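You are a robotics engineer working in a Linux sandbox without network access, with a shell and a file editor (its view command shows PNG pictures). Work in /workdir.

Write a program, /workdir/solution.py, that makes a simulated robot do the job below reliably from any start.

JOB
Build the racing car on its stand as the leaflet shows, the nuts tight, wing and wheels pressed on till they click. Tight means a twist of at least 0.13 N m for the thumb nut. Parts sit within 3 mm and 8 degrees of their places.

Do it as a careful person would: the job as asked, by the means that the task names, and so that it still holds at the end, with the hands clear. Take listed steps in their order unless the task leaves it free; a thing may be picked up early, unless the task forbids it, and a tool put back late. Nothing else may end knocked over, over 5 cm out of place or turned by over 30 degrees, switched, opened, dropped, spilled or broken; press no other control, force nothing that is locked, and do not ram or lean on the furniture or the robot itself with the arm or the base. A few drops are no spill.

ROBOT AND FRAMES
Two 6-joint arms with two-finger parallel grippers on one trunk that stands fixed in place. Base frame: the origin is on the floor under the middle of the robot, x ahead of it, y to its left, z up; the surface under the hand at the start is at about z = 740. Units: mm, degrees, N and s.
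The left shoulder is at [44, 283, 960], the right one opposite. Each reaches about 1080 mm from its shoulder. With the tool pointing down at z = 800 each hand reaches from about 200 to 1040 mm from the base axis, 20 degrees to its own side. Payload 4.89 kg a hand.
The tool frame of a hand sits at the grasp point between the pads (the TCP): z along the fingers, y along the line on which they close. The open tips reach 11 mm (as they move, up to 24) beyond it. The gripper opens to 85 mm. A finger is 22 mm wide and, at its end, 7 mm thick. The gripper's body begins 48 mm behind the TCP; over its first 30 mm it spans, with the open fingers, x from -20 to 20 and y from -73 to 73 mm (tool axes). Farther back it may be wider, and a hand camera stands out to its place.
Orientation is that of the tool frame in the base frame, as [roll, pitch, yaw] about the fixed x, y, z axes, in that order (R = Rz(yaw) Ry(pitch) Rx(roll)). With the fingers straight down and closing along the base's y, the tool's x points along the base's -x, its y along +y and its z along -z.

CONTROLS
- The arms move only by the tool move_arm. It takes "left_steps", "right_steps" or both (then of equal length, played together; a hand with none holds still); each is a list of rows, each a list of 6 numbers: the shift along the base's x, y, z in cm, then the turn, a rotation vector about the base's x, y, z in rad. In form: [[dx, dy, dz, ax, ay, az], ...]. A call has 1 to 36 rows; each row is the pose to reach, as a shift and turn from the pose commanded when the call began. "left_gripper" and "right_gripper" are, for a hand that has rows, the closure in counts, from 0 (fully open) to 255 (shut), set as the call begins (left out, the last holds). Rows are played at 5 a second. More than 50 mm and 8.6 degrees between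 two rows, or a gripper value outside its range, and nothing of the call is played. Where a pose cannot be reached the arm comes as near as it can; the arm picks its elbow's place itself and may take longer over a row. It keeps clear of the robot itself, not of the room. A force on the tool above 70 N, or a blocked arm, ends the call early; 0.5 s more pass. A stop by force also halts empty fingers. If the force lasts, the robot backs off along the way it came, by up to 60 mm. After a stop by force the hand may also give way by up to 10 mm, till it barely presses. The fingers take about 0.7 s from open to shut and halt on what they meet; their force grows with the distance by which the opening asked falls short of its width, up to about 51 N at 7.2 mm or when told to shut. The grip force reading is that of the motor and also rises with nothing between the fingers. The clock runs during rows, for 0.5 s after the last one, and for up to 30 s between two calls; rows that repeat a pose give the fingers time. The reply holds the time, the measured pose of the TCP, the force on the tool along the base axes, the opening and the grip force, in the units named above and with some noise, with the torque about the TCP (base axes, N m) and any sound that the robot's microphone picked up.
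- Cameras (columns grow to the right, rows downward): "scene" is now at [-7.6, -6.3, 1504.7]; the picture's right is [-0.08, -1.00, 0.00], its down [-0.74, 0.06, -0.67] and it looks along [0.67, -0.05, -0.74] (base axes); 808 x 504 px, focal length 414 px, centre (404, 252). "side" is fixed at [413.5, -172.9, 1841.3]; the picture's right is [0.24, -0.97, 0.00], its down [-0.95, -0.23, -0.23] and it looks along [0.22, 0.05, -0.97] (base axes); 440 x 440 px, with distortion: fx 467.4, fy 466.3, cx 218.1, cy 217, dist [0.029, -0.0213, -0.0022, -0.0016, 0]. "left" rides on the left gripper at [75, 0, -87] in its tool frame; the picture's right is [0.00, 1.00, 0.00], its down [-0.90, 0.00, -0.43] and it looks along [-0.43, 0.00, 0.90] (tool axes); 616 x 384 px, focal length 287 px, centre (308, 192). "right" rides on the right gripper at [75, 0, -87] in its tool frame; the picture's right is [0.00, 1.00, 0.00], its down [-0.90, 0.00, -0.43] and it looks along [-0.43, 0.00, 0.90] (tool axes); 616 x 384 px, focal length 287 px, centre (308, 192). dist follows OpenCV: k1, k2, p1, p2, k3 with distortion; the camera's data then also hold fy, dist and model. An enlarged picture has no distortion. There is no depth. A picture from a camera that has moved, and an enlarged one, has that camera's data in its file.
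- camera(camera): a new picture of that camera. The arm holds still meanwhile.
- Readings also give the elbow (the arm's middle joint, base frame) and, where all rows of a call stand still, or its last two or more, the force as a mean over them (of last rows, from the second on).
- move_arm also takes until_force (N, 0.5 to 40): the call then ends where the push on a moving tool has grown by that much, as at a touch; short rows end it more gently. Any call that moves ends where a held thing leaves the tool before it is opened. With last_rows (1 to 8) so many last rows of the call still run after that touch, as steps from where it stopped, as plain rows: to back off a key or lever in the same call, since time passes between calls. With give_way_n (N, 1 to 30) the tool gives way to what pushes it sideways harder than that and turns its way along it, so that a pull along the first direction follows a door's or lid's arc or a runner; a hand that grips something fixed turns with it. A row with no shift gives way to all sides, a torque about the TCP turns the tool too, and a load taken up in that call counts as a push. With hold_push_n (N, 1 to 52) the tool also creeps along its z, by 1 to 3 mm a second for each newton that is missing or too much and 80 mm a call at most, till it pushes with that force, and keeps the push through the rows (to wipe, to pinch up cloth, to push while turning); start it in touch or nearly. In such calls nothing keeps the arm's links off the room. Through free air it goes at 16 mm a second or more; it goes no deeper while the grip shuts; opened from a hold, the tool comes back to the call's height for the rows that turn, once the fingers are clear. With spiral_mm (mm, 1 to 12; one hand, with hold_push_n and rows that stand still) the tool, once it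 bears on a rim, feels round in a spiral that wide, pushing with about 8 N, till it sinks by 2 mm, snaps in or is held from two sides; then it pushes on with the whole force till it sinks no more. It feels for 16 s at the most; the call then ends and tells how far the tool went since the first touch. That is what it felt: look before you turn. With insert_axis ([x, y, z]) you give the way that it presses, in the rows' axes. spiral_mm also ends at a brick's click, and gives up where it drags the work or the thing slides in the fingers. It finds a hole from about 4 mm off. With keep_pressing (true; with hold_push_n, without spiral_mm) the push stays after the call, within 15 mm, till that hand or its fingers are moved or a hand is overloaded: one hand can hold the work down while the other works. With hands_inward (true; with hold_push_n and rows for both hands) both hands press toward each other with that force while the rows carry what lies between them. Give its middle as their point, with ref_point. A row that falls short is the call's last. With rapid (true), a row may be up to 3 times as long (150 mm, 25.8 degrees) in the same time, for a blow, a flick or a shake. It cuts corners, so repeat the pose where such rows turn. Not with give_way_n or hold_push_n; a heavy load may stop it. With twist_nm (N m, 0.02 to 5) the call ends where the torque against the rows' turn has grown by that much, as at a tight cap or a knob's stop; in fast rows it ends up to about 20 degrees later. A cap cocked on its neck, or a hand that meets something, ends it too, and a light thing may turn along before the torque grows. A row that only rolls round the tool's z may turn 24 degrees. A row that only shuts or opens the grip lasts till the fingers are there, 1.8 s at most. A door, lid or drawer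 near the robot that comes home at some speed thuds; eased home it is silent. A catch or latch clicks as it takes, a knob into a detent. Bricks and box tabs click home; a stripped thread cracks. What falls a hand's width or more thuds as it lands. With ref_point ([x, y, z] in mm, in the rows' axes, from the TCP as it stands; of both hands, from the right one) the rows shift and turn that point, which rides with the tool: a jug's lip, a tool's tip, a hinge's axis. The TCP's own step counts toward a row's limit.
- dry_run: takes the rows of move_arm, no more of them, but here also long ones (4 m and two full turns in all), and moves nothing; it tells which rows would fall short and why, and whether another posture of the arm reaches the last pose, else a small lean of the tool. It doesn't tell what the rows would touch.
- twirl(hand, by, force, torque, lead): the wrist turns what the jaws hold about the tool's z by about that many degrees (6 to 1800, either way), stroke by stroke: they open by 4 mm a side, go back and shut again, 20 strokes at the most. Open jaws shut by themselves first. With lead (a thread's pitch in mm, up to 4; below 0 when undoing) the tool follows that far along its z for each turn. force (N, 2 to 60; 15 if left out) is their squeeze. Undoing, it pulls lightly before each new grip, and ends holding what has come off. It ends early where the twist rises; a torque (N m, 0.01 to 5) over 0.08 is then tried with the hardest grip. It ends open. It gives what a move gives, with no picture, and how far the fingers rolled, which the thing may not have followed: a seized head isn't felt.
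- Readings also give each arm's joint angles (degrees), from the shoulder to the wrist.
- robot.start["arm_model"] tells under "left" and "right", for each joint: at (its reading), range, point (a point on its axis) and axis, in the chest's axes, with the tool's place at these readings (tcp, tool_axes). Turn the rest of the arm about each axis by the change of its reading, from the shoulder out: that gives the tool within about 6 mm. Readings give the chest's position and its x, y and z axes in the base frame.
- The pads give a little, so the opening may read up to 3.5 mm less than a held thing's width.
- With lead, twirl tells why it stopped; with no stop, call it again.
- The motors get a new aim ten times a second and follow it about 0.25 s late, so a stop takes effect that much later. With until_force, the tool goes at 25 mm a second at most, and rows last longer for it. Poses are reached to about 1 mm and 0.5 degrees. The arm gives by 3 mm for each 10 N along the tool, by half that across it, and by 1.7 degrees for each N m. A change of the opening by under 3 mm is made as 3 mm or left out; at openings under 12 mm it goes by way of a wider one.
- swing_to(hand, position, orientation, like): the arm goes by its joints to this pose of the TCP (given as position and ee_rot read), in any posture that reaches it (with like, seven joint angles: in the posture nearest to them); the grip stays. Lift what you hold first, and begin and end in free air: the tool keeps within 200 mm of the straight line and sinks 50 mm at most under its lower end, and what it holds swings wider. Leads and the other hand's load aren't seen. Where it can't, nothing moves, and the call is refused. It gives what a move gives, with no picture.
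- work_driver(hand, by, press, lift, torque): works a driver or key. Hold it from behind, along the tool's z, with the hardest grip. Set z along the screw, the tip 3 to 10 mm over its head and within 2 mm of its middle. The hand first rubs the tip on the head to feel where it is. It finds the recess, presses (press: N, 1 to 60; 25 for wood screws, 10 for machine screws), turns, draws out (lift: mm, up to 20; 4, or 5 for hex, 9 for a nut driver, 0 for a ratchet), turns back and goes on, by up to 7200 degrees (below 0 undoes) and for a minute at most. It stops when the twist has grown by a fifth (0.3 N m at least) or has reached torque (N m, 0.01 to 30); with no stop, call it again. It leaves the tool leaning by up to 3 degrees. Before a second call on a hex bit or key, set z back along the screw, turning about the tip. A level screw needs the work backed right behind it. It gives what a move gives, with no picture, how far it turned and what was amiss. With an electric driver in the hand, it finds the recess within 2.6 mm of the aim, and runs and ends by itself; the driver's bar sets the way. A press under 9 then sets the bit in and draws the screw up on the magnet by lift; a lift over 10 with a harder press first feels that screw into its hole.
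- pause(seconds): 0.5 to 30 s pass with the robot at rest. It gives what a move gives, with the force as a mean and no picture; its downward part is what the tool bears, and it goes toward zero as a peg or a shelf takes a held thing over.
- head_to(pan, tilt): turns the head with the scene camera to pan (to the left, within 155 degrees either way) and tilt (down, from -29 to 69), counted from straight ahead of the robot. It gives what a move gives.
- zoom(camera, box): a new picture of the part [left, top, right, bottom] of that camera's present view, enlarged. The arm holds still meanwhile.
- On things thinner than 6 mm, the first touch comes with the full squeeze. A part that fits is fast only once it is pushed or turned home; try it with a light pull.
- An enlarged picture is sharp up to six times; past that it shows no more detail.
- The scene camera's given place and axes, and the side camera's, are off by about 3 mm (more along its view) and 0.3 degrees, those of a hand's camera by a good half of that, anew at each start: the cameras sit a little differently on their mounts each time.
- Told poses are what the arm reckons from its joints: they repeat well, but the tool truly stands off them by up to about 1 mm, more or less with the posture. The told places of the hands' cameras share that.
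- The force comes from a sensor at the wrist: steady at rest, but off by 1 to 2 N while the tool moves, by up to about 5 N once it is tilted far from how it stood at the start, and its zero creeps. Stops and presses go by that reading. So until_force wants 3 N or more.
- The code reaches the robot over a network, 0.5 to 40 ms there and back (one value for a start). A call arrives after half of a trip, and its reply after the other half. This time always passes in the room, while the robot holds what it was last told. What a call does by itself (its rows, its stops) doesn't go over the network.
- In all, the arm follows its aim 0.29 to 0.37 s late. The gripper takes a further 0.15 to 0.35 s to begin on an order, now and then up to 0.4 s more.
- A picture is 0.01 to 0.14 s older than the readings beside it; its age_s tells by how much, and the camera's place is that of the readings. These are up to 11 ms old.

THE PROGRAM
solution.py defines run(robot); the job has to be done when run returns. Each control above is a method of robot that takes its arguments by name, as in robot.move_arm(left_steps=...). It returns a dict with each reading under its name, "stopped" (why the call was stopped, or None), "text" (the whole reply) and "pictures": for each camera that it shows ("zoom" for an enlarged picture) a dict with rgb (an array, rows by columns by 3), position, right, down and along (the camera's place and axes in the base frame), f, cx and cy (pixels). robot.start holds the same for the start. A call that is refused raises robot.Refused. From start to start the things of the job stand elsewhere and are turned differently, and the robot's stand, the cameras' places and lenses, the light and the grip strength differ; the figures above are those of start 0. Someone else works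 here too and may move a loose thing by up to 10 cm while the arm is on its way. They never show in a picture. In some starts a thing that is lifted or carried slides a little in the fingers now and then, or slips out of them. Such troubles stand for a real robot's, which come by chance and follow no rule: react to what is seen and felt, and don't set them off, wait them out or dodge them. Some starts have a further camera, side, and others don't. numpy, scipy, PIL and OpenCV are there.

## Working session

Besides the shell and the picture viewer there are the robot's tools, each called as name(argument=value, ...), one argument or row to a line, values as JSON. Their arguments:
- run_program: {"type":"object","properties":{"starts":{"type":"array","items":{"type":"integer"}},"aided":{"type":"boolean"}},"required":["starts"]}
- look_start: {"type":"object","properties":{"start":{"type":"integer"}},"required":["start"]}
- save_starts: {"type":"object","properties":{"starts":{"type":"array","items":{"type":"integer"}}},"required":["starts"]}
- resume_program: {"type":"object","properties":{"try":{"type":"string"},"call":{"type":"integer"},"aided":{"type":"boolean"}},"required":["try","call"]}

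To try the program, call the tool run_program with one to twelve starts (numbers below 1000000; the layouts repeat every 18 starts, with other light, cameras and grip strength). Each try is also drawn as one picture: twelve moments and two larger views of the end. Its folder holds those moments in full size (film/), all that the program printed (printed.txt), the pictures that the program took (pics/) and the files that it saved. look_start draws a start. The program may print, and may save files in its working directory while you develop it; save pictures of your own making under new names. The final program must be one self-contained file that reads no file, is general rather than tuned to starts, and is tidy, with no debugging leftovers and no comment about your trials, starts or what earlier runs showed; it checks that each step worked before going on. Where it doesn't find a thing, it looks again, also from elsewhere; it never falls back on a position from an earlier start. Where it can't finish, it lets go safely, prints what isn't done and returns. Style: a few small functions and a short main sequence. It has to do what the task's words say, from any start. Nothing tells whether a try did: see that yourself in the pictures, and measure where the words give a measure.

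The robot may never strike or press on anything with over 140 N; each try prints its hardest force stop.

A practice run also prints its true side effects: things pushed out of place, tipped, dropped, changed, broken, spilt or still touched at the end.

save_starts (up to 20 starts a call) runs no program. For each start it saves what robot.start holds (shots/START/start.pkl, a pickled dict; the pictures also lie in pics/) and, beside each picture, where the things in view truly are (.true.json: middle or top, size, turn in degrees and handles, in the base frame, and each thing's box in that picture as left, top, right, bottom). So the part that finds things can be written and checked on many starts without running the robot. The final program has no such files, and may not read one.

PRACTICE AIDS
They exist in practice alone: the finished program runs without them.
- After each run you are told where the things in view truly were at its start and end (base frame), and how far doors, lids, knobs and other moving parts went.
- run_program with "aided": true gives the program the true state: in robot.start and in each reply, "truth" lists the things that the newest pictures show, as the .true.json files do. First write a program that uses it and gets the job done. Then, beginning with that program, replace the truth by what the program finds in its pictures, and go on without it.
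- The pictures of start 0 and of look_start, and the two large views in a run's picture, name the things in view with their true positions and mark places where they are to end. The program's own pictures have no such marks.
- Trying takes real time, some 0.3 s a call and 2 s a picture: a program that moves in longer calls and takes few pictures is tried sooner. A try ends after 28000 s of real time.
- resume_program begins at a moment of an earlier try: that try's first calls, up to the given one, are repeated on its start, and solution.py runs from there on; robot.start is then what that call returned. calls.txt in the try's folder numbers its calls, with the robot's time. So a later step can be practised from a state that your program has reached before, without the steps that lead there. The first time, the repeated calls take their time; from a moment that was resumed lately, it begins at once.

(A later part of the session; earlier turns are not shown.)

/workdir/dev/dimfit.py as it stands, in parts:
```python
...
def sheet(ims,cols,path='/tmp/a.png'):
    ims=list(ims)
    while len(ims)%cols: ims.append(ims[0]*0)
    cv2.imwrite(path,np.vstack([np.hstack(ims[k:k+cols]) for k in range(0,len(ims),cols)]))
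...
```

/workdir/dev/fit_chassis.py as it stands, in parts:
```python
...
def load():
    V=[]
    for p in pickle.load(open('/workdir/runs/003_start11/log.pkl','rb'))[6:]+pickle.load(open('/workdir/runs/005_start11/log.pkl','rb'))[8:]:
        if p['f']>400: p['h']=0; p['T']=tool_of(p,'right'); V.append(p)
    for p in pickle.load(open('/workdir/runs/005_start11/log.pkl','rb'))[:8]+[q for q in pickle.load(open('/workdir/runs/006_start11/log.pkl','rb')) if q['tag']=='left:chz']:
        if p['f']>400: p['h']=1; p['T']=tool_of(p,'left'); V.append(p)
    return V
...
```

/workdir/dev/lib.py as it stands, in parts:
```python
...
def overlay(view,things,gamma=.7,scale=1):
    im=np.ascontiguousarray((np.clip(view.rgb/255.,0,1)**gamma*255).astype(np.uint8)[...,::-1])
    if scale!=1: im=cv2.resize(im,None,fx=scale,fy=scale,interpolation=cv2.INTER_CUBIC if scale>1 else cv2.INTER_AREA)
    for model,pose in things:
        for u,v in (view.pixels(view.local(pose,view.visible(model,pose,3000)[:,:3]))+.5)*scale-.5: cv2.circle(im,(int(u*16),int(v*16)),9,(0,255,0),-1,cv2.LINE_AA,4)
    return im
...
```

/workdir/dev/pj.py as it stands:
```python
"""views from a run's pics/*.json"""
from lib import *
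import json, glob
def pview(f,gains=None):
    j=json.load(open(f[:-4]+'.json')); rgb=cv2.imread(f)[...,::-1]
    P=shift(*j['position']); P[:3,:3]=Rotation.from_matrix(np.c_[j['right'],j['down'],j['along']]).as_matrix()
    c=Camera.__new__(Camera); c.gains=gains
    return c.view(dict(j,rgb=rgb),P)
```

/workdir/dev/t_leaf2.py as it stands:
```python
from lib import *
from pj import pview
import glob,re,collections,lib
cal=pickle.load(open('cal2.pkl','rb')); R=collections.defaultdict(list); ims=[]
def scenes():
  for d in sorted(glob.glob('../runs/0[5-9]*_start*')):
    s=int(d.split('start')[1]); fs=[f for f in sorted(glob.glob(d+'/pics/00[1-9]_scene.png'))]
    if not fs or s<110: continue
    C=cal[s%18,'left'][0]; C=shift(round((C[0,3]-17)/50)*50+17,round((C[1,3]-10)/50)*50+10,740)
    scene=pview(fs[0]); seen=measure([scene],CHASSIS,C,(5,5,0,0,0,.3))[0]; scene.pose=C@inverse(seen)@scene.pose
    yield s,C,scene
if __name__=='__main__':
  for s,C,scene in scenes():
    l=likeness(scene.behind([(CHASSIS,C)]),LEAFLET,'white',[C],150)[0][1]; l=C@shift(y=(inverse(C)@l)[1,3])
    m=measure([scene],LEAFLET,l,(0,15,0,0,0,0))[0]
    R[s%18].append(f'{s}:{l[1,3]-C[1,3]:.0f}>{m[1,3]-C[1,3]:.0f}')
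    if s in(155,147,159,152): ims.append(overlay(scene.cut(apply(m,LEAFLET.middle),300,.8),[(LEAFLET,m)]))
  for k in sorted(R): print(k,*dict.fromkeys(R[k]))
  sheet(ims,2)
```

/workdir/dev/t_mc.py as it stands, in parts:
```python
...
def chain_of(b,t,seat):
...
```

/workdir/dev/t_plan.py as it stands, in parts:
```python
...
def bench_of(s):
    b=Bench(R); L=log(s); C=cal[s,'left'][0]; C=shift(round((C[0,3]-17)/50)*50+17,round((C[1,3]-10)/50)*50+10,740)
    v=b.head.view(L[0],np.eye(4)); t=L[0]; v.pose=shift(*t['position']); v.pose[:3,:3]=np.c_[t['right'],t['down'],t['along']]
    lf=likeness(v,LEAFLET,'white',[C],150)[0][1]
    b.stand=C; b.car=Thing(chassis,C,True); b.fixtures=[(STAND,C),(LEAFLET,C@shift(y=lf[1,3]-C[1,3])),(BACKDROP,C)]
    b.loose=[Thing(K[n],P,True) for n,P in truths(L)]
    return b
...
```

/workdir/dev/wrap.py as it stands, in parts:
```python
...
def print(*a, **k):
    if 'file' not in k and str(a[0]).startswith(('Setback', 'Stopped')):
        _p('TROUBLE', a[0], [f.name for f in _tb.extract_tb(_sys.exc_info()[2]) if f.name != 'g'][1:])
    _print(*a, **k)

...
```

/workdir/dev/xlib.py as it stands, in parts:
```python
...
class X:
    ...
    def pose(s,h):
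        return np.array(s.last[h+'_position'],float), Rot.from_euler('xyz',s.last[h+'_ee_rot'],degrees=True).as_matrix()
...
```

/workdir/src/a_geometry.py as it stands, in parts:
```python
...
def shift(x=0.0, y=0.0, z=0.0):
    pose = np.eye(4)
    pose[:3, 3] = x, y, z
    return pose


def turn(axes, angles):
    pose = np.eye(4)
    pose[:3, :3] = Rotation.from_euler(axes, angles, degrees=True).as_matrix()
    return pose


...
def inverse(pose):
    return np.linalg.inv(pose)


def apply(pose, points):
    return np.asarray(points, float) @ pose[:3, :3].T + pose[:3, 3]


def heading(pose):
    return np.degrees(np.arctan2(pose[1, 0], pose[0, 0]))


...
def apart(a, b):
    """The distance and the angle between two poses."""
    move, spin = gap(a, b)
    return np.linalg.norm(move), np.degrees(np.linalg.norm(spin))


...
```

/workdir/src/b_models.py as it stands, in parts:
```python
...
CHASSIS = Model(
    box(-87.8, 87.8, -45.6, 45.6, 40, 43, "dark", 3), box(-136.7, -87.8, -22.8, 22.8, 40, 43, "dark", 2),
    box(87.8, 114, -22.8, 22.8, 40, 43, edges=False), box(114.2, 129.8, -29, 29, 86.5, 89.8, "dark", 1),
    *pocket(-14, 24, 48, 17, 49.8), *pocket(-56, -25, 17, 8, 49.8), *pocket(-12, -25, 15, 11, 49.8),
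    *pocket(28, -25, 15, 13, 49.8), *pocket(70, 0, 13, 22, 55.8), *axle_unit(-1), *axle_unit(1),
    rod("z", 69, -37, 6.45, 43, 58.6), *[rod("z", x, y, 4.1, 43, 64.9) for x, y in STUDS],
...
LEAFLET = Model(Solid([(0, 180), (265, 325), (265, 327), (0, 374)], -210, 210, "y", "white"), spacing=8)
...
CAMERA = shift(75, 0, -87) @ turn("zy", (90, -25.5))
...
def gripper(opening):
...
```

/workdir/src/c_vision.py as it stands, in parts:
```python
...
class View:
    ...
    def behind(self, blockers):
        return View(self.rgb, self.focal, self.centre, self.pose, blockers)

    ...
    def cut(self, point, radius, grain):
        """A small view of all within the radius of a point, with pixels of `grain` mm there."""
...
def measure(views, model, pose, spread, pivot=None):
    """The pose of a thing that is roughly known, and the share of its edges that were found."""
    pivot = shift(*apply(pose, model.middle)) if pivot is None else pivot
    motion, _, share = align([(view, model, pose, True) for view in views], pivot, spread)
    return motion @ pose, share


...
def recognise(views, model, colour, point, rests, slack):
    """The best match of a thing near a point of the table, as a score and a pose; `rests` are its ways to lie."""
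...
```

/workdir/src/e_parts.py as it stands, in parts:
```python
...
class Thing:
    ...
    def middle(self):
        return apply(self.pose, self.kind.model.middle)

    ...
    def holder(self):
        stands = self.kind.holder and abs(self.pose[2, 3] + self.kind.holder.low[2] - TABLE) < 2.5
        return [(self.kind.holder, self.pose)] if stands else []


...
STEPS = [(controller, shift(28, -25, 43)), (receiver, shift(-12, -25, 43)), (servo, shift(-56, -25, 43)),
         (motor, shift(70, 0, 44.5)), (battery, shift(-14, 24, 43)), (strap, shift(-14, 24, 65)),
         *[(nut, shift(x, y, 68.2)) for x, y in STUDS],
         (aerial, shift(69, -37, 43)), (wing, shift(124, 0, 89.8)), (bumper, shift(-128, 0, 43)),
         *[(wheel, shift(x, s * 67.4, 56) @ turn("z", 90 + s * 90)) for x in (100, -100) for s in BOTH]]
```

View /tmp/a.png

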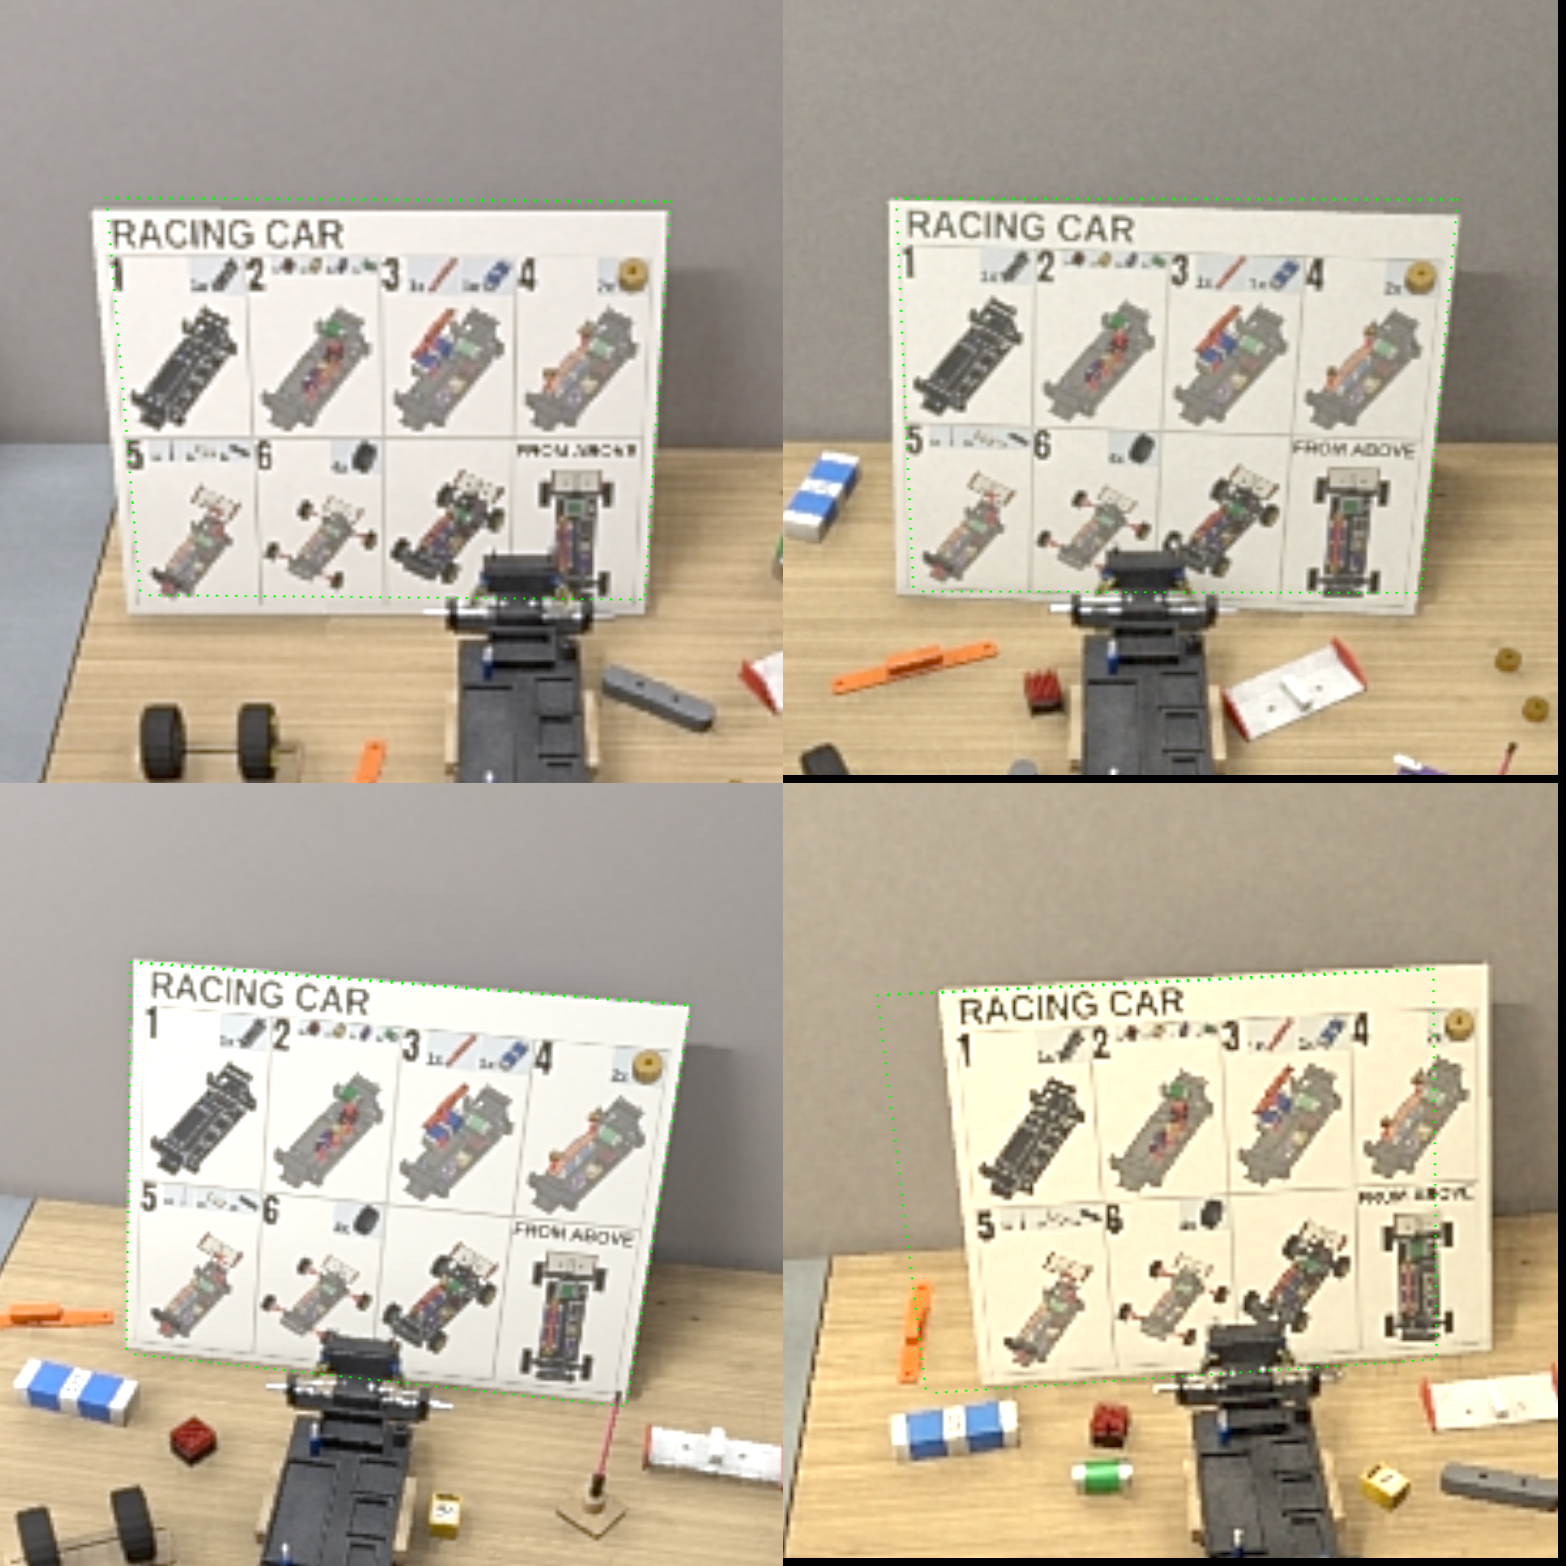

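```bash
cd /workdir/dev && cat > t_leaf3.py <<'E'
from t_leaf2 import *
ims=[]
for s,C,scene in scenes():
    t0=time.time(); v=scene.behind([(CHASSIS,C)])
    fits=[measure([v],LEAFLET,C@shift(-5,y),(8,10,0,0,0,2)) for y in range(-150,151,20)]
    fits.sort(key=lambda f:-f[1]); m=fits[0][0]; other=next((f[1] for f in fits if apart(f[0],m)[0]>12),0)
    m2,sh=measure([v],LEAFLET,m,(3,3,0,0,0,1))
    mid=apply(inverse(C)@m2,(180,0,0))
    R[s%18].append(f'{s}:({mid[0]-180:.0f},{mid[1]:.0f},{heading(m2):.1f}) {fits[0][1]:.2f}/{other:.2f}/{sh:.2f}')
    ims.append(overlay(scene.cut(apply(m2,LEAFLET.middle),290,2.2),[(LEAFLET,m2)])[40:240]); cv2.putText(ims[-1],str(s),(2,12),0,.45,(0,255,255),1)
for k in sorted(R): print(k,*dict.fromkeys(R[k]))
print(time.time()-t0); sheet(ims,5)
E
OMP_NUM_THREADS=1 PYTHONPATH=.:$PYTHONPATH python3 t_leaf3.py; sed -n '/^def edge_rows/,/^def align/p' ../src/c_vision.py; sed -n '1,/^def edge_rows/p' ../src/c_vision.py
```

```text
0 144:(0,-1,1.0) 0.76/0.50/0.75
1 145:(6,-1,0.2) 0.89/0.64/0.89
2 146:(-18,40,-0.1) 0.83/0.58/0.83
3 147:(-18,104,0.8) 0.70/0.59/0.69
4 148:(1,-0,0.1) 0.80/0.57/0.80
5 149:(-1,-2,0.4) 0.89/0.64/0.89
6 150:(2,32,-1.3) 0.77/0.62/0.80
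7 151:(4,42,0.6) 0.84/0.64/0.84
8 152:(2,1,-0.8) 0.82/0.58/0.82
9 135:(-20,1,1.1) 0.76/0.68/0.76 153:(3,1,-0.0) 0.87/0.58/0.86
10 136:(4,113,-0.8) 0.87/0.62/0.87 154:(2,111,-0.2) 0.81/0.58/0.80
11 137:(6,-1,0.2) 0.91/0.62/0.91 155:(5,-0,0.0) 0.93/0.64/0.93
12 138:(10,-3,0.7) 0.80/0.63/0.80 156:(-0,-3,0.6) 0.80/0.55/0.80
13 139:(-31,41,-1.3) 0.73/0.60/0.71
14 140:(2,10,1.3) 0.83/0.61/0.83
15 141:(-18,-11,-2.6) 0.90/0.61/0.91 159:(-14,-13,-3.0) 0.71/0.59/0.69
16 142:(-5,-29,-3.1) 0.81/0.55/0.82 160:(-24,-30,-1.8) 0.61/0.50/0.63
0.4259769916534424
def edge_rows(sights, pivot, motion, correction, reach):
    """Stacks the evidence of all sights with how each edge moves as the thing (6) and the camera's mount (6) do."""
    stacks = []
    for view, model, pose, moves in sights:
        view = View(view.rgb, view.focal, view.centre, view.pose @ correction, view.blockers)
        pose = motion @ pose if moves else pose
        edges = view.visible(model, pose)
        if len(edges) > 5:
            local, direction, *evidence = edge_evidence(view, edges, pose, reach)
            to_pivot = inverse(motion @ pivot) @ view.pose
            point, way = apply(to_pivot, local), direction @ to_pivot[:3, :3].T * moves
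            stacks.append((np.c_[way, np.cross(point, way), -direction, -np.cross(local, direction)], *evidence))
    return [np.concatenate(column) for column in zip(*stacks)]


def best_guess(slopes, grain, weights, spread):
    """Of many random steps within the spread, the one that puts most edges on colour steps."""
    steps = np.random.default_rng(0).uniform(-1.6, 1.6, (3000, len(spread))) * spread
    steps *= np.linspace(0, 1, len(steps))[:, None] ** 0.2
    some = np.arange(0, len(grain), len(grain) // 300 + 1)
    near = np.pad(cv2.GaussianBlur(np.float32(weights[some]), (7, 1), 1.4), ((0, 0), (1, 1)), constant_values=0.03)
    index = np.clip(np.round(steps @ slopes[some].T / grain[some]) + near.shape[1] // 2, 0, near.shape[1] - 1)
    scores = near[np.arange(len(some)), index.astype(int)].mean(1)
    return steps[np.argmax(scores * (1 - 0.01 * ((steps / spread) ** 2).sum(1)))]


def align(sights, pivot, spread, mount_spread=(0,) * 6):


# ---------------------------------------------------------------- seeing

WOOD = np.array([190, 160, 115])
# Ranges of hue, saturation and brightness, once the table top has been given the colour WOOD.
# Further ranges are what a colour looks like in glare or in deep shade.
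COLOURS = {"wood": [(26, 50, 0.22, 0.56, 0.25, 9)],
           "yellow": [(31, 64, 0.6, 1, 0.14, 9), (46, 75, 0.3, 1, 0.72, 9), (38, 70, 0.2, 1, 0.96, 9)],
           "brass": [(31, 64, 0.6, 1, 0.14, 9), (42, 75, 0.2, 1, 0.72, 9), (0, 360, 0, 0.25, 0.76, 9)],
           "orange": [(12, 32, 0.56, 1, 0.2, 9), (8, 25, 0.33, 1, 0.55, 9), (8, 31, 0.33, 1, 0.7, 9)],
           "red": [(-16, 14, 0.42, 1, 0.12, 9)], "pink": [(-45, 3, 0.25, 1, 0.3, 9)],
           "purple": [(250, 318, 0.22, 1, 0.12, 9)], "green": [(90, 155, 0.25, 1, 0.12, 9)],
           "blue": [(200, 238, 0.3, 1, 0.12, 9), (200, 245, 0.15, 1, 0.8, 9)],
           "white": [(0, 360, 0, 0.22, 0.45, 9)], "grey": [(0, 360, 0, 0.26, 0.1, 0.75)],
           "metal": [(0, 360, 0, 0.45, 0, 9)],
           "dark": [(0, 360, 0, 0.3, 0, 0.45), (0, 360, 0, 0.42, 0, 0.25), (0, 360, 0, 1, 0, 0.14)]}


def coloured(rgb, colour):
    hue, saturation, value = cv2.split(cv2.cvtColor(np.maximum(rgb, 0) / np.float32(255), cv2.COLOR_RGB2HSV))
    return np.any([((hue - h0) % 360 <= h1 - h0) & (s0 <= saturation) & (saturation <= s1) & (v0 <= value)
                   & (value <= v1) for h0, h1, s0, s1, v0, v1 in COLOURS[colour]], axis=0)


class View:
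    """A picture and the pose of its camera. `blockers` are the models and poses of things that may hide others."""

    def __init__(self, rgb, focal, centre, pose, blockers=()):
        self.rgb, self.focal, self.centre, self.pose = rgb, focal, np.array(centre, float), pose
        self.blockers, self.size = list(blockers), np.array(rgb.shape[1::-1])

    def behind(self, blockers):
        return View(self.rgb, self.focal, self.centre, self.pose, blockers)

    def local(self, pose, points):
        return apply(inverse(self.pose) @ pose, points)

    def pixels(self, local):
        return local[..., :2] / np.maximum(local[..., 2:], 1) * self.focal + self.centre

    def cut(self, point, radius, grain):
        """A small view of all within the radius of a point, with pixels of `grain` mm there."""
        local = self.local(np.eye(4), point)
        local[2] = max(local[2], 30)
        scale = local[2] / self.focal / grain
        half = int(radius * min(np.linalg.norm(local) / local[2], 3) / grain)
        corner = half - self.pixels(local) * scale
        rgb = cv2.GaussianBlur(self.rgb, (0, 0), 0.4 / scale) if scale < 0.7 else self.rgb
        rgb = cv2.warpAffine(rgb, np.c_[np.eye(2) * scale, corner], (2 * half + 1,) * 2, borderValue=(-1, -1, -1))
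        return View(rgb, self.focal * scale, self.centre * scale + corner, self.pose, self.blockers)

    def paint(self, model, pose, canvas, ink):
        """Draws the solids of a model, each with the value that `ink` gives for it, if any."""
        relative, eye = inverse(self.pose) @ pose, apply(inverse(pose), self.pose[:3, 3])
        for solid in sorted(model.solids, key=lambda solid: not solid.beyond(model.solids[0], eye)):
            corners, value = apply(relative, solid.corners), ink(solid)
            front, back = corners[corners[:, 2] > 10], corners[corners[:, 2] <= 10]
            if not value or not len(front):
                continue
            rays = back - front[:, None]
            cuts = front[:, None] + rays * (10 - front[:, None, 2:]) / rays[..., 2:]
            outline = self.pixels(np.vstack([front, cuts.reshape(-1, 3)]))
            cv2.fillConvexPoly(canvas, cv2.convexHull(np.round(outline * 8).astype(np.int32)), value, shift=3)
        return canvas

    def hidden(self, level):
        """Where the picture shows nothing, or a known thing that reaches higher than the level."""
        canvas = np.uint8(self.rgb[..., 0] < 0)
        for model, pose in self.blockers:
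            self.paint(model, pose, canvas, lambda solid: int(apply(pose, solid.corners)[:, 2].max() > level))
        return cv2.dilate(canvas, np.ones((3, 3))) > 0

    def from_above(self, mask, points):
        """The values of a mask where these points of the room appear."""
        spots = self.pixels(self.local(np.eye(4), points)).astype(np.float32)
        shown = np.float32(mask & ~self.hidden(points[0, 0, 2]))
        return cv2.remap(shown, spots[..., 0], spots[..., 1], cv2.INTER_LINEAR)

    def visible(self, model, pose, most=700):
        """The edge samples of a model that should show in this picture."""
        edges, eye = model.edges, apply(inverse(pose), self.pose[:3, 3])
        first, second = ((edges[:, k:k + 3] * (eye - edges[:, :3])).sum(1) > 0 for k in (6, 9))
        local = self.local(pose, edges[:, :3])
        inside = (np.abs(self.pixels(local) - self.size / 2) < self.size / 2 - 6).all(1) & (local[:, 2] > 30)
        edges = edges[inside & np.where(edges[:, 12] > 0, first | second, first != second)]
        edges = edges[np.unique(np.linspace(0, len(edges) - 1, min(most, len(edges))).astype(int))]
        for other, where in [(model, pose), *(b for b in self.blockers if b[0] is not model)]:
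            to_other = inverse(where)
            edges = edges[~other.hides(apply(to_other, self.pose[:3, 3]), apply(to_other @ pose, edges[:, :3]))]
        return edges


class Camera:
    """Takes the pictures of one camera, tinted so that the table top has the colour WOOD."""

    def __init__(self, robot, name):
        self.robot, self.name, self.first, self.gains = robot, name, robot.start["pictures"][name], None

    def view(self, picture, pose):
        rgb = picture["rgb"].astype(np.float32)
        sample = rgb[::4, ::4]
        if self.gains is None:
            warm = sample[(sample[..., 0] > 90) & (sample[..., 0] > 1.25 * sample[..., 2])]
            self.gains = np.float32(WOOD / np.median(warm, axis=0) if len(warm) > 400 else (1, 1, 1))
        wood = sample[coloured(sample * self.gains, "wood")] * self.gains
        exposure = WOOD[0] / np.percentile(wood[:, 0], 60) if len(wood) > 400 else 1
        centre = picture["cx"] - 0.5, picture["cy"] - 0.5
        return View(rgb * self.gains * np.float32(exposure), picture["f"], centre, pose)

    def snap(self, pose, points=None):
        """A new view from the camera at this pose; given points, an enlarged one that shows them."""
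        if points is None:
            return self.view(self.robot.camera(camera=self.name)["pictures"][self.name], pose)
        whole = View(self.first["rgb"], self.first["f"], (self.first["cx"], self.first["cy"]), pose)
        spots = whole.pixels(whole.local(np.eye(4), points))
        span = whole.size * np.clip((np.ptp(spots, axis=0) / whole.size).max(), 0.25, 1)
        corner = np.clip((spots.min(0) + spots.max(0) - span) / 2, 0, whole.size - span)
        frame = [int(edge) for edge in (*corner, *corner + span)]
        return self.view(self.robot.zoom(camera=self.name, box=frame)["pictures"]["zoom"], pose)


def around(point, radius):
    """Points on a ball, to frame a picture with."""
    return point + radius * np.vstack([np.eye(3), -np.eye(3), unit(np.array(list(product(BOTH, repeat=3))))])


PROFILE = np.arange(-17, 18)


def edge_evidence(view, edges, pose, reach):
    """Looks across each edge sample for steps in the picture.

    Gives the samples in the camera's frame, the direction across each, the mm per profile step, and per step the
    exact place and the weight of a colour step there.
    """
    local = view.local(pose, edges[:, :3])
    spots, scale = view.pixels(local), view.focal / local[:, 2]
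    along = unit(view.pixels(view.local(pose, edges[:, :3] + 0.1 * edges[:, 3:6])) - spots)
    across = along[:, ::-1] * [1, -1]
    stride = max(0.8, reach * np.median(scale) / 14)
    smooth = cv2.GaussianBlur(np.sqrt(view.rgb + 8) * 20, (0, 0), stride)
    line = spots[:, None] + across[:, None] * PROFILE[:, None] * stride
    lines = [np.float32(line + along[:, None] * k * stride) for k in (-2.5, 0, 2.5)]
    left, middle, right = (cv2.remap(smooth, g[..., 0], g[..., 1], cv2.INTER_LINEAR, borderMode=cv2.BORDER_REPLICATE)
                           for g in lines)
    profile = (left + middle + right) / 3
    slope = np.linalg.norm(profile[:, 2:] - profile[:, :-2], axis=2) / 2
    before, here, after = slope[:, :-2], slope[:, 1:-1], slope[:, 2:]
    peak = (here > before) & (here >= after)
    places = PROFILE[2:-2] + peak * (before - after) / np.minimum(2 * (before - 2 * here + after), -1e-6)
    strength = np.maximum(here - np.linalg.norm(left - right, axis=2)[:, 2:-2] / 5, 0) ** 3
    direction = np.c_[across, -(across * local[:, :2]).sum(1) / local[:, 2]]
    return local, direction, stride / scale, places, peak * strength / (strength + 3.5 ** 3)


def edge_rows(sights, pivot, motion, correction, reach):
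```

View /tmp/a.png

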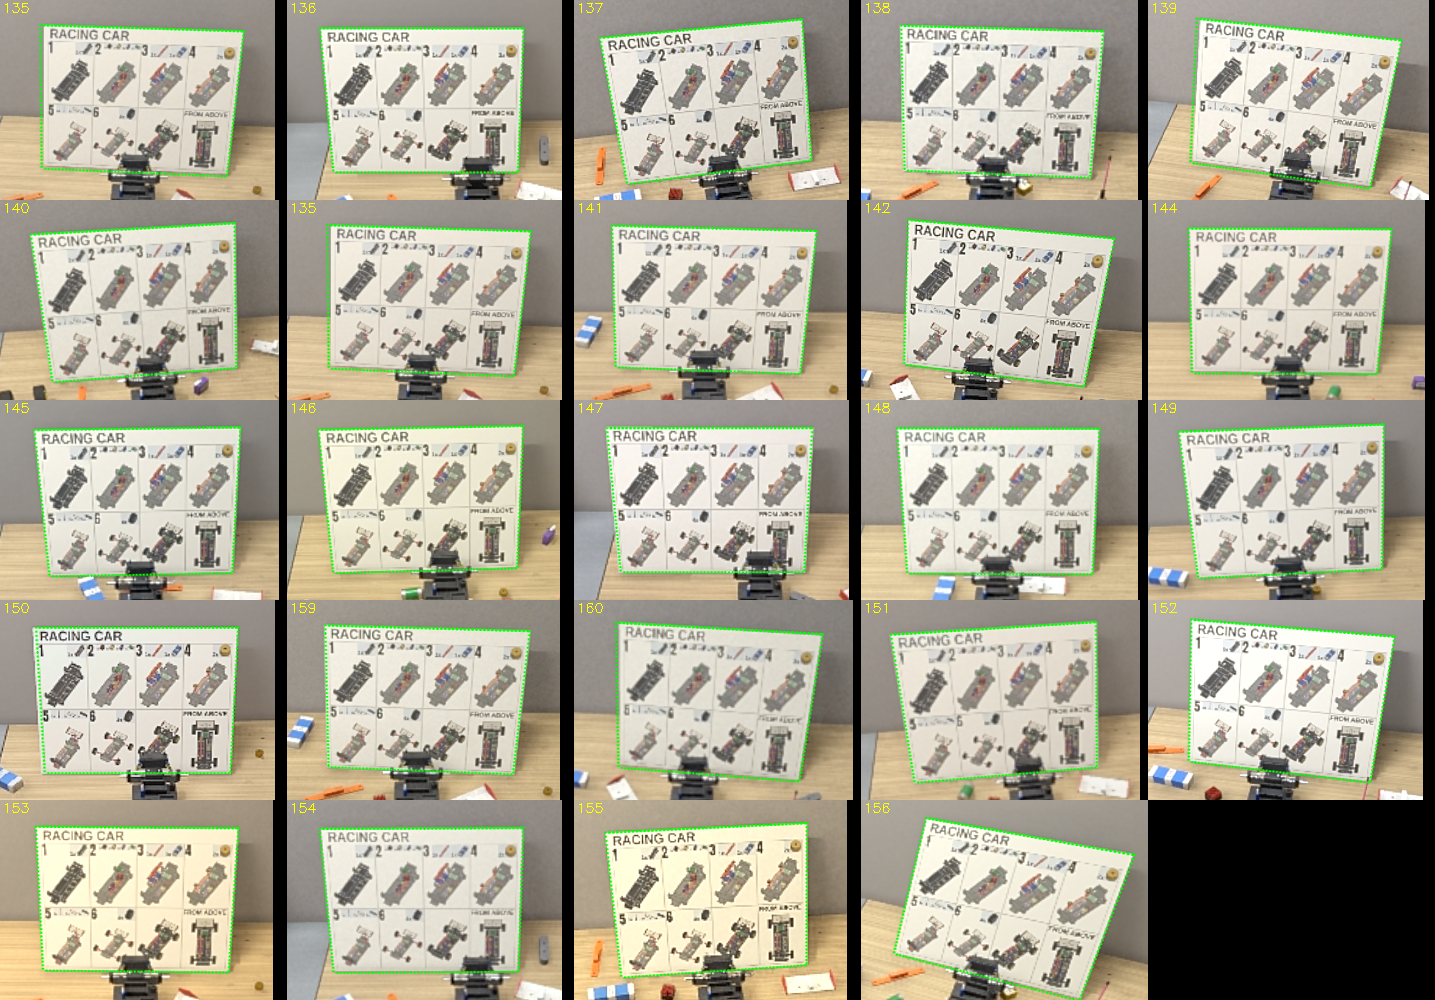

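```bash
cd /workdir/dev && cat > t_leaf4.py <<'E'
from t_leaf2 import *
ims=[]
for s,C,scene in scenes():
    d=sorted(glob.glob(f'../runs/0[5-9]*_start{s}/pics/00[1-9]_scene.png'))[-1][:-13]
    f=sorted(glob.glob(d+'*_right.png'))[2]; v=pview(f); tool=v.pose@inverse(CAMERA); v=v.behind([(gripper(85),tool)])
    P=measure([v],CHASSIS,C,(2,2,1,0,0,1))[0]; v=v.behind([(gripper(85),tool),(CHASSIS,P)])
    t0=time.time()
    fits=[measure([scene.behind([(CHASSIS,C)])],LEAFLET,C@shift(-5,y),(8,10,0,0,0,2)) for y in range(-150,151,20)]
    a=max(fits,key=lambda f:f[1])[0]
    fits=[measure([v],LEAFLET,P@shift(x,y),(8,10,0,0,0,2)) for y in range(-150,151,20) for x in(0,-20)]
    fits.sort(key=lambda f:-f[1]); m=fits[0][0]; other=next((f[1] for f in fits if apart(f[0],m)[0]>12),0)
    mid=apply(inverse(P)@m,(180,0,0)); ma=apply(inverse(C)@a,(180,0,0))
    R[s%18].append(f'{s}:({mid[0]-180:.0f},{mid[1]:.0f},{heading(m):.1f}) {fits[0][1]:.2f}/{other:.2f} scene({ma[0]-180:.0f},{ma[1]:.0f})')
    if s in(135,139,147,155,159,160): ims.append(overlay(v,[(LEAFLET,m)])); cv2.putText(ims[-1],str(s),(2,12),0,.45,(0,255,255),1)
for k in sorted(R): print(k,*dict.fromkeys(R[k]))
print(time.time()-t0); sheet(ims[1:],3)
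E
OMP_NUM_THREADS=1 PYTHONPATH=.:$PYTHONPATH python3 t_leaf4.py
```

```text
0 144:(5,-10,0.3) 0.96/0.96 scene(-0,-1)
1 145:(5,10,0.2) 0.97/0.95 scene(5,-1)
2 146:(-15,9,0.3) 0.97/0.87 scene(-18,40)
3 147:(-23,115,0.7) 0.79/0.73 scene(-17,104)
4 148:(6,10,-0.1) 0.99/0.99 scene(1,-0)
5 149:(-1,-11,0.5) 0.93/0.83 scene(-1,-2)
6 150:(-7,41,-1.7) 0.87/0.81 scene(2,32)
7 151:(4,-30,0.3) 0.96/0.95 scene(4,42)
8 152:(6,-10,0.1) 0.95/0.92 scene(2,1)
9 135:(6,30,0.2) 0.95/0.95 scene(-20,1) 153:(6,10,0.0) 0.96/0.93 scene(3,1)
10 136:(6,-29,-0.5) 0.76/0.70 scene(4,113) 154:(7,123,-0.6) 0.88/0.73 scene(2,111)
11 137:(0,10,-0.1) 0.91/0.85 scene(6,-1) 155:(5,10,0.1) 0.95/0.92 scene(5,-0)
12 138:(4,11,-0.7) 0.69/0.69 scene(10,-3) 156:(5,8,1.2) 0.97/0.97 scene(-1,-3)
13 139:(-21,44,-1.3) 0.80/0.78 scene(-30,41)
14 140:(0,9,0.6) 0.94/0.88 scene(2,10)
15 141:(-16,35,-2.6) 0.76/0.68 scene(-18,-11) 159:(-18,-16,-2.3) 0.89/0.67 scene(-13,-14)
16 142:(0,35,-2.9) 0.92/0.92 scene(-5,-29) 160:(-8,11,-0.3) 0.78/0.70 scene(-24,-31)
0.8358597755432129
```

View /tmp/a.png

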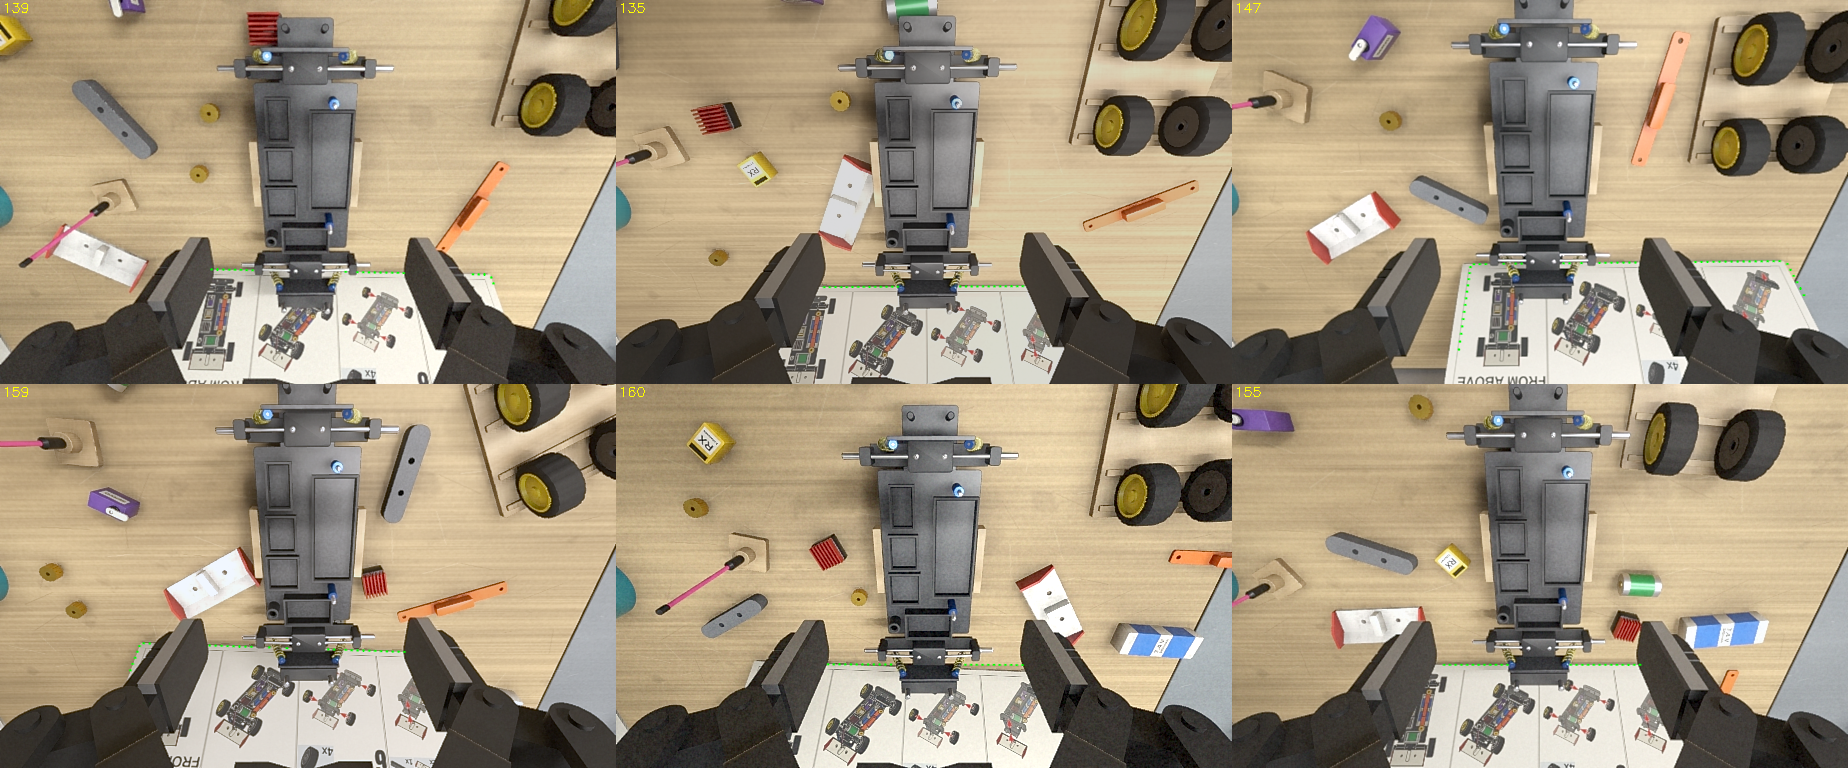

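```bash
cd /workdir/dev && cat > t_leaf5.py <<'E'
from lib import *
from pj import pview
import glob
cal=pickle.load(open('cal2.pkl','rb'))
for d in sorted(glob.glob('../runs/0[5-9]*_start*')):
    s=int(d.split('start')[1]); fs=[f for f in sorted(glob.glob(d+'/pics/00[1-9]_scene.png'))]
    if not fs or s<110: continue
    C=cal[s%18,'left'][0]; C=shift(round((C[0,3]-17)/50)*50+17,round((C[1,3]-10)/50)*50+10,740)
    scene=pview(fs[0]); seen,sh=measure([scene],CHASSIS,C,(5,5,0,0,0,.3))
    sc,r=recognise([scene],CHASSIS,'dark',C[:3,3],[(np.eye(4),360)],50)
    m,s2=max((measure([scene],CHASSIS,C@shift(x,y),(2,2,0,0,0,.3)) for x in (-6,0,6) for y in (-6,0,6)),key=lambda f:f[1])
    print(s,(seen-C)[:2,3].round(1),round(sh,2),'recognise',(r-C)[:2,3].round(1),'multi',(m-C)[:2,3].round(1),round(s2,2))
E
OMP_NUM_THREADS=1 PYTHONPATH=.:$PYTHONPATH python3 t_leaf5.py
cat > t_leaf6.py <<'E'
import sys; S=list(map(int,sys.argv[1:])); sys.argv=[sys.argv[0],'0','0']
from t_mc import *
TRUE={2:(-18,40,0),3:(-23,104,.7),6:(-7,32,-1.7),13:(-23,41,-1.3),15:(-18,-12,-2.6),16:(-6,-29,-3),11:(0,0,0),10:(0,112,-.6),14:(0,10,1)}
for s in S:
  for real in (0,1):
    b=bench_of(s); x,y,a=TRUE[s]; b.fixtures[1]=(LEAFLET,b.stand@shift(180+x*real,y)@turn('z',a*real)@shift(-180)); out=[]
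    for kind,seat in STEPS:
        T=sorted([t for t in b.loose if t.kind is kind],key=lambda t:-np.sign(seat[1,3])*t.middle[1])
        if T:
            t=T[0]; h=t.holder(); r=chain_of(b,t,seat); b.loose.remove(t); b.fixtures+=h
            if not r.startswith('OK0/0'): out.append(kind.name+':'+r)
        b.fitted.append((kind,seat))
    print(s,real,' | '.join(out),flush=True)
E
for s in "2 6" "3 16" "13 11" "15 14"; do OMP_NUM_THREADS=1 PYTHONPATH=.:$PYTHONPATH python3 t_leaf6.py $s > "/tmp/l6_${s// /_}.txt" & done; wait; cat /tmp/l6_*.txt
```

```text
135 [ 1.2 -3.4] 0.35 recognise [-13.   -3.8] multi [-11.6  -4.1] 0.42
136 [-12.3   3.5] 0.5 recognise [-12.6   3.4] multi [-11.5   3.1] 0.48
137 [ 1. -6.] 0.55 recognise [ 1.1 -6.1] multi [ 0.9 -6. ] 0.54
138 [4.4 7.3] 0.5 recognise [4.4 7.5] multi [4.9 7.4] 0.5
139 [-10.2   2.8] 0.48 recognise [-10.3   2.8] multi [-9.7  3.1] 0.48
140 [1.6 1.6] 0.46 recognise [1.7 1.6] multi [2.3 1.5] 0.46
135 [ 1.2 -3.4] 0.35 recognise [-13.   -3.8] multi [-11.6  -4.1] 0.42
141 [-2.9  2.6] 0.49 recognise [-2.9  2.7] multi [-3.5  2.8] 0.48
142 [-8.6  0.1] 0.57 recognise [-8.6  0. ] multi [-8.4  0.1] 0.57
144 [-4.3 -0.3] 0.47 recognise [-4.5 -0.4] multi [-4.6 -0.3] 0.47
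145 [ 1.2 -2.4] 0.45 recognise [ 1.  -2.6] multi [ 1.9 -2.8] 0.45
146 [-5.5  0.8] 0.48 recognise [-5.4  0.8] multi [-5.8  0.7] 0.48
147 [ 2.9 -2.6] 0.49 recognise [ 3.  -2.6] multi [ 2.4 -2.9] 0.49
148 [-8.7 -0. ] 0.46 recognise [-9.3  0.1] multi [-8.4  0. ] 0.47
149 [ 3.2 -7.1] 0.43 recognise [ 3.2 -7.4] multi [ 3.8 -7.1] 0.43
150 [11.7 -2.8] 0.53 recognise [12.3 -2.9] multi [11.1 -3. ] 0.53
159 [ 1.6 -1.2] 0.52 recognise [ 1.8 -1.3] multi [ 1.4 -1.1] 0.51
160 [-1.3 -3.8] 0.37 recognise [-14.6  -4.7] multi [-11.2  -4.6] 0.4
151 [-2.6 -3.5] 0.48 recognise [-2.4 -3.6] multi [-3.4 -3.3] 0.48
152 [2.3 4.1] 0.52 recognise [2.2 4.1] multi [2.8 3.9] 0.52
153 [-4.1  3.6] 0.44 recognise [-4.   3.6] multi [-3.5  3.9] 0.44
154 [-3.6  2.2] 0.45 recognise [-4.1  2.2] multi [-4.2  2.1] 0.45
155 [-2.6 -0.2] 0.54 recognise [-2.3 -0.3] multi [-3.2 -0.1] 0.53
156 [-4.7 -4.3] 0.46 recognise [-5.  -4.4] multi [-3.6 -4.5] 0.46
13 0 controller:0>0(30/30) OK0/0p6
13 1 controller:0>0(30/30) OK0/0p6
11 0 controller:0>0(0/0) OK0/0p6 | strap:OK30/30p17 | thumb nut:STUCK 2s
11 1 controller:0>0(0/0) OK0/0p6 | strap:OK30/30p17 | thumb nut:STUCK 3s
15 0 controller:OK30/30p22 | receiver:0>0(60/60) 0>0(0/0) OK0/0p12 | bumper:OK15/15p27
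15 1 controller:OK30/30p22 | receiver:0>0(60/60) 0>0(0/0) OK0/0p12 | bumper:OK15/15p27
14 0 thumb nut:0>0(15/15) OK0/0p12 | wheel:OK15/0p14
14 1 thumb nut:0>0(15/15) OK0/0p12 | wheel:OK15/0p14
2 0 controller:[thumb nut] STUCK 5s | receiver:STUCK 4s | motor:0>0(15/15) OK0/0p6 | bumper:DRAG0[34. 29.] 0s OK0/0p27
2 1 controller:[thumb nut] STUCK 4s | receiver:STUCK 3s | motor:0>0(15/15) OK0/0p6 | bumper:DRAG0[34. 29.] 0s OK0/0p27
6 0 motor:0>0(15/15) OK0/0p6 | thumb nut:STUCK 2s | thumb nut:0>0(15/15) OK0/0p12 | wing:OK30/30p24
6 1 motor:0>0(15/15) OK0/0p6 | thumb nut:STUCK 2s | thumb nut:0>0(15/15) OK0/0p12 | wing:OK30/30p24
3 0 
3 1 
16 0 thumb nut:0>0(0/0) OK0/0p12
16 1 thumb nut:0>0(0/0) OK0/0p12
```

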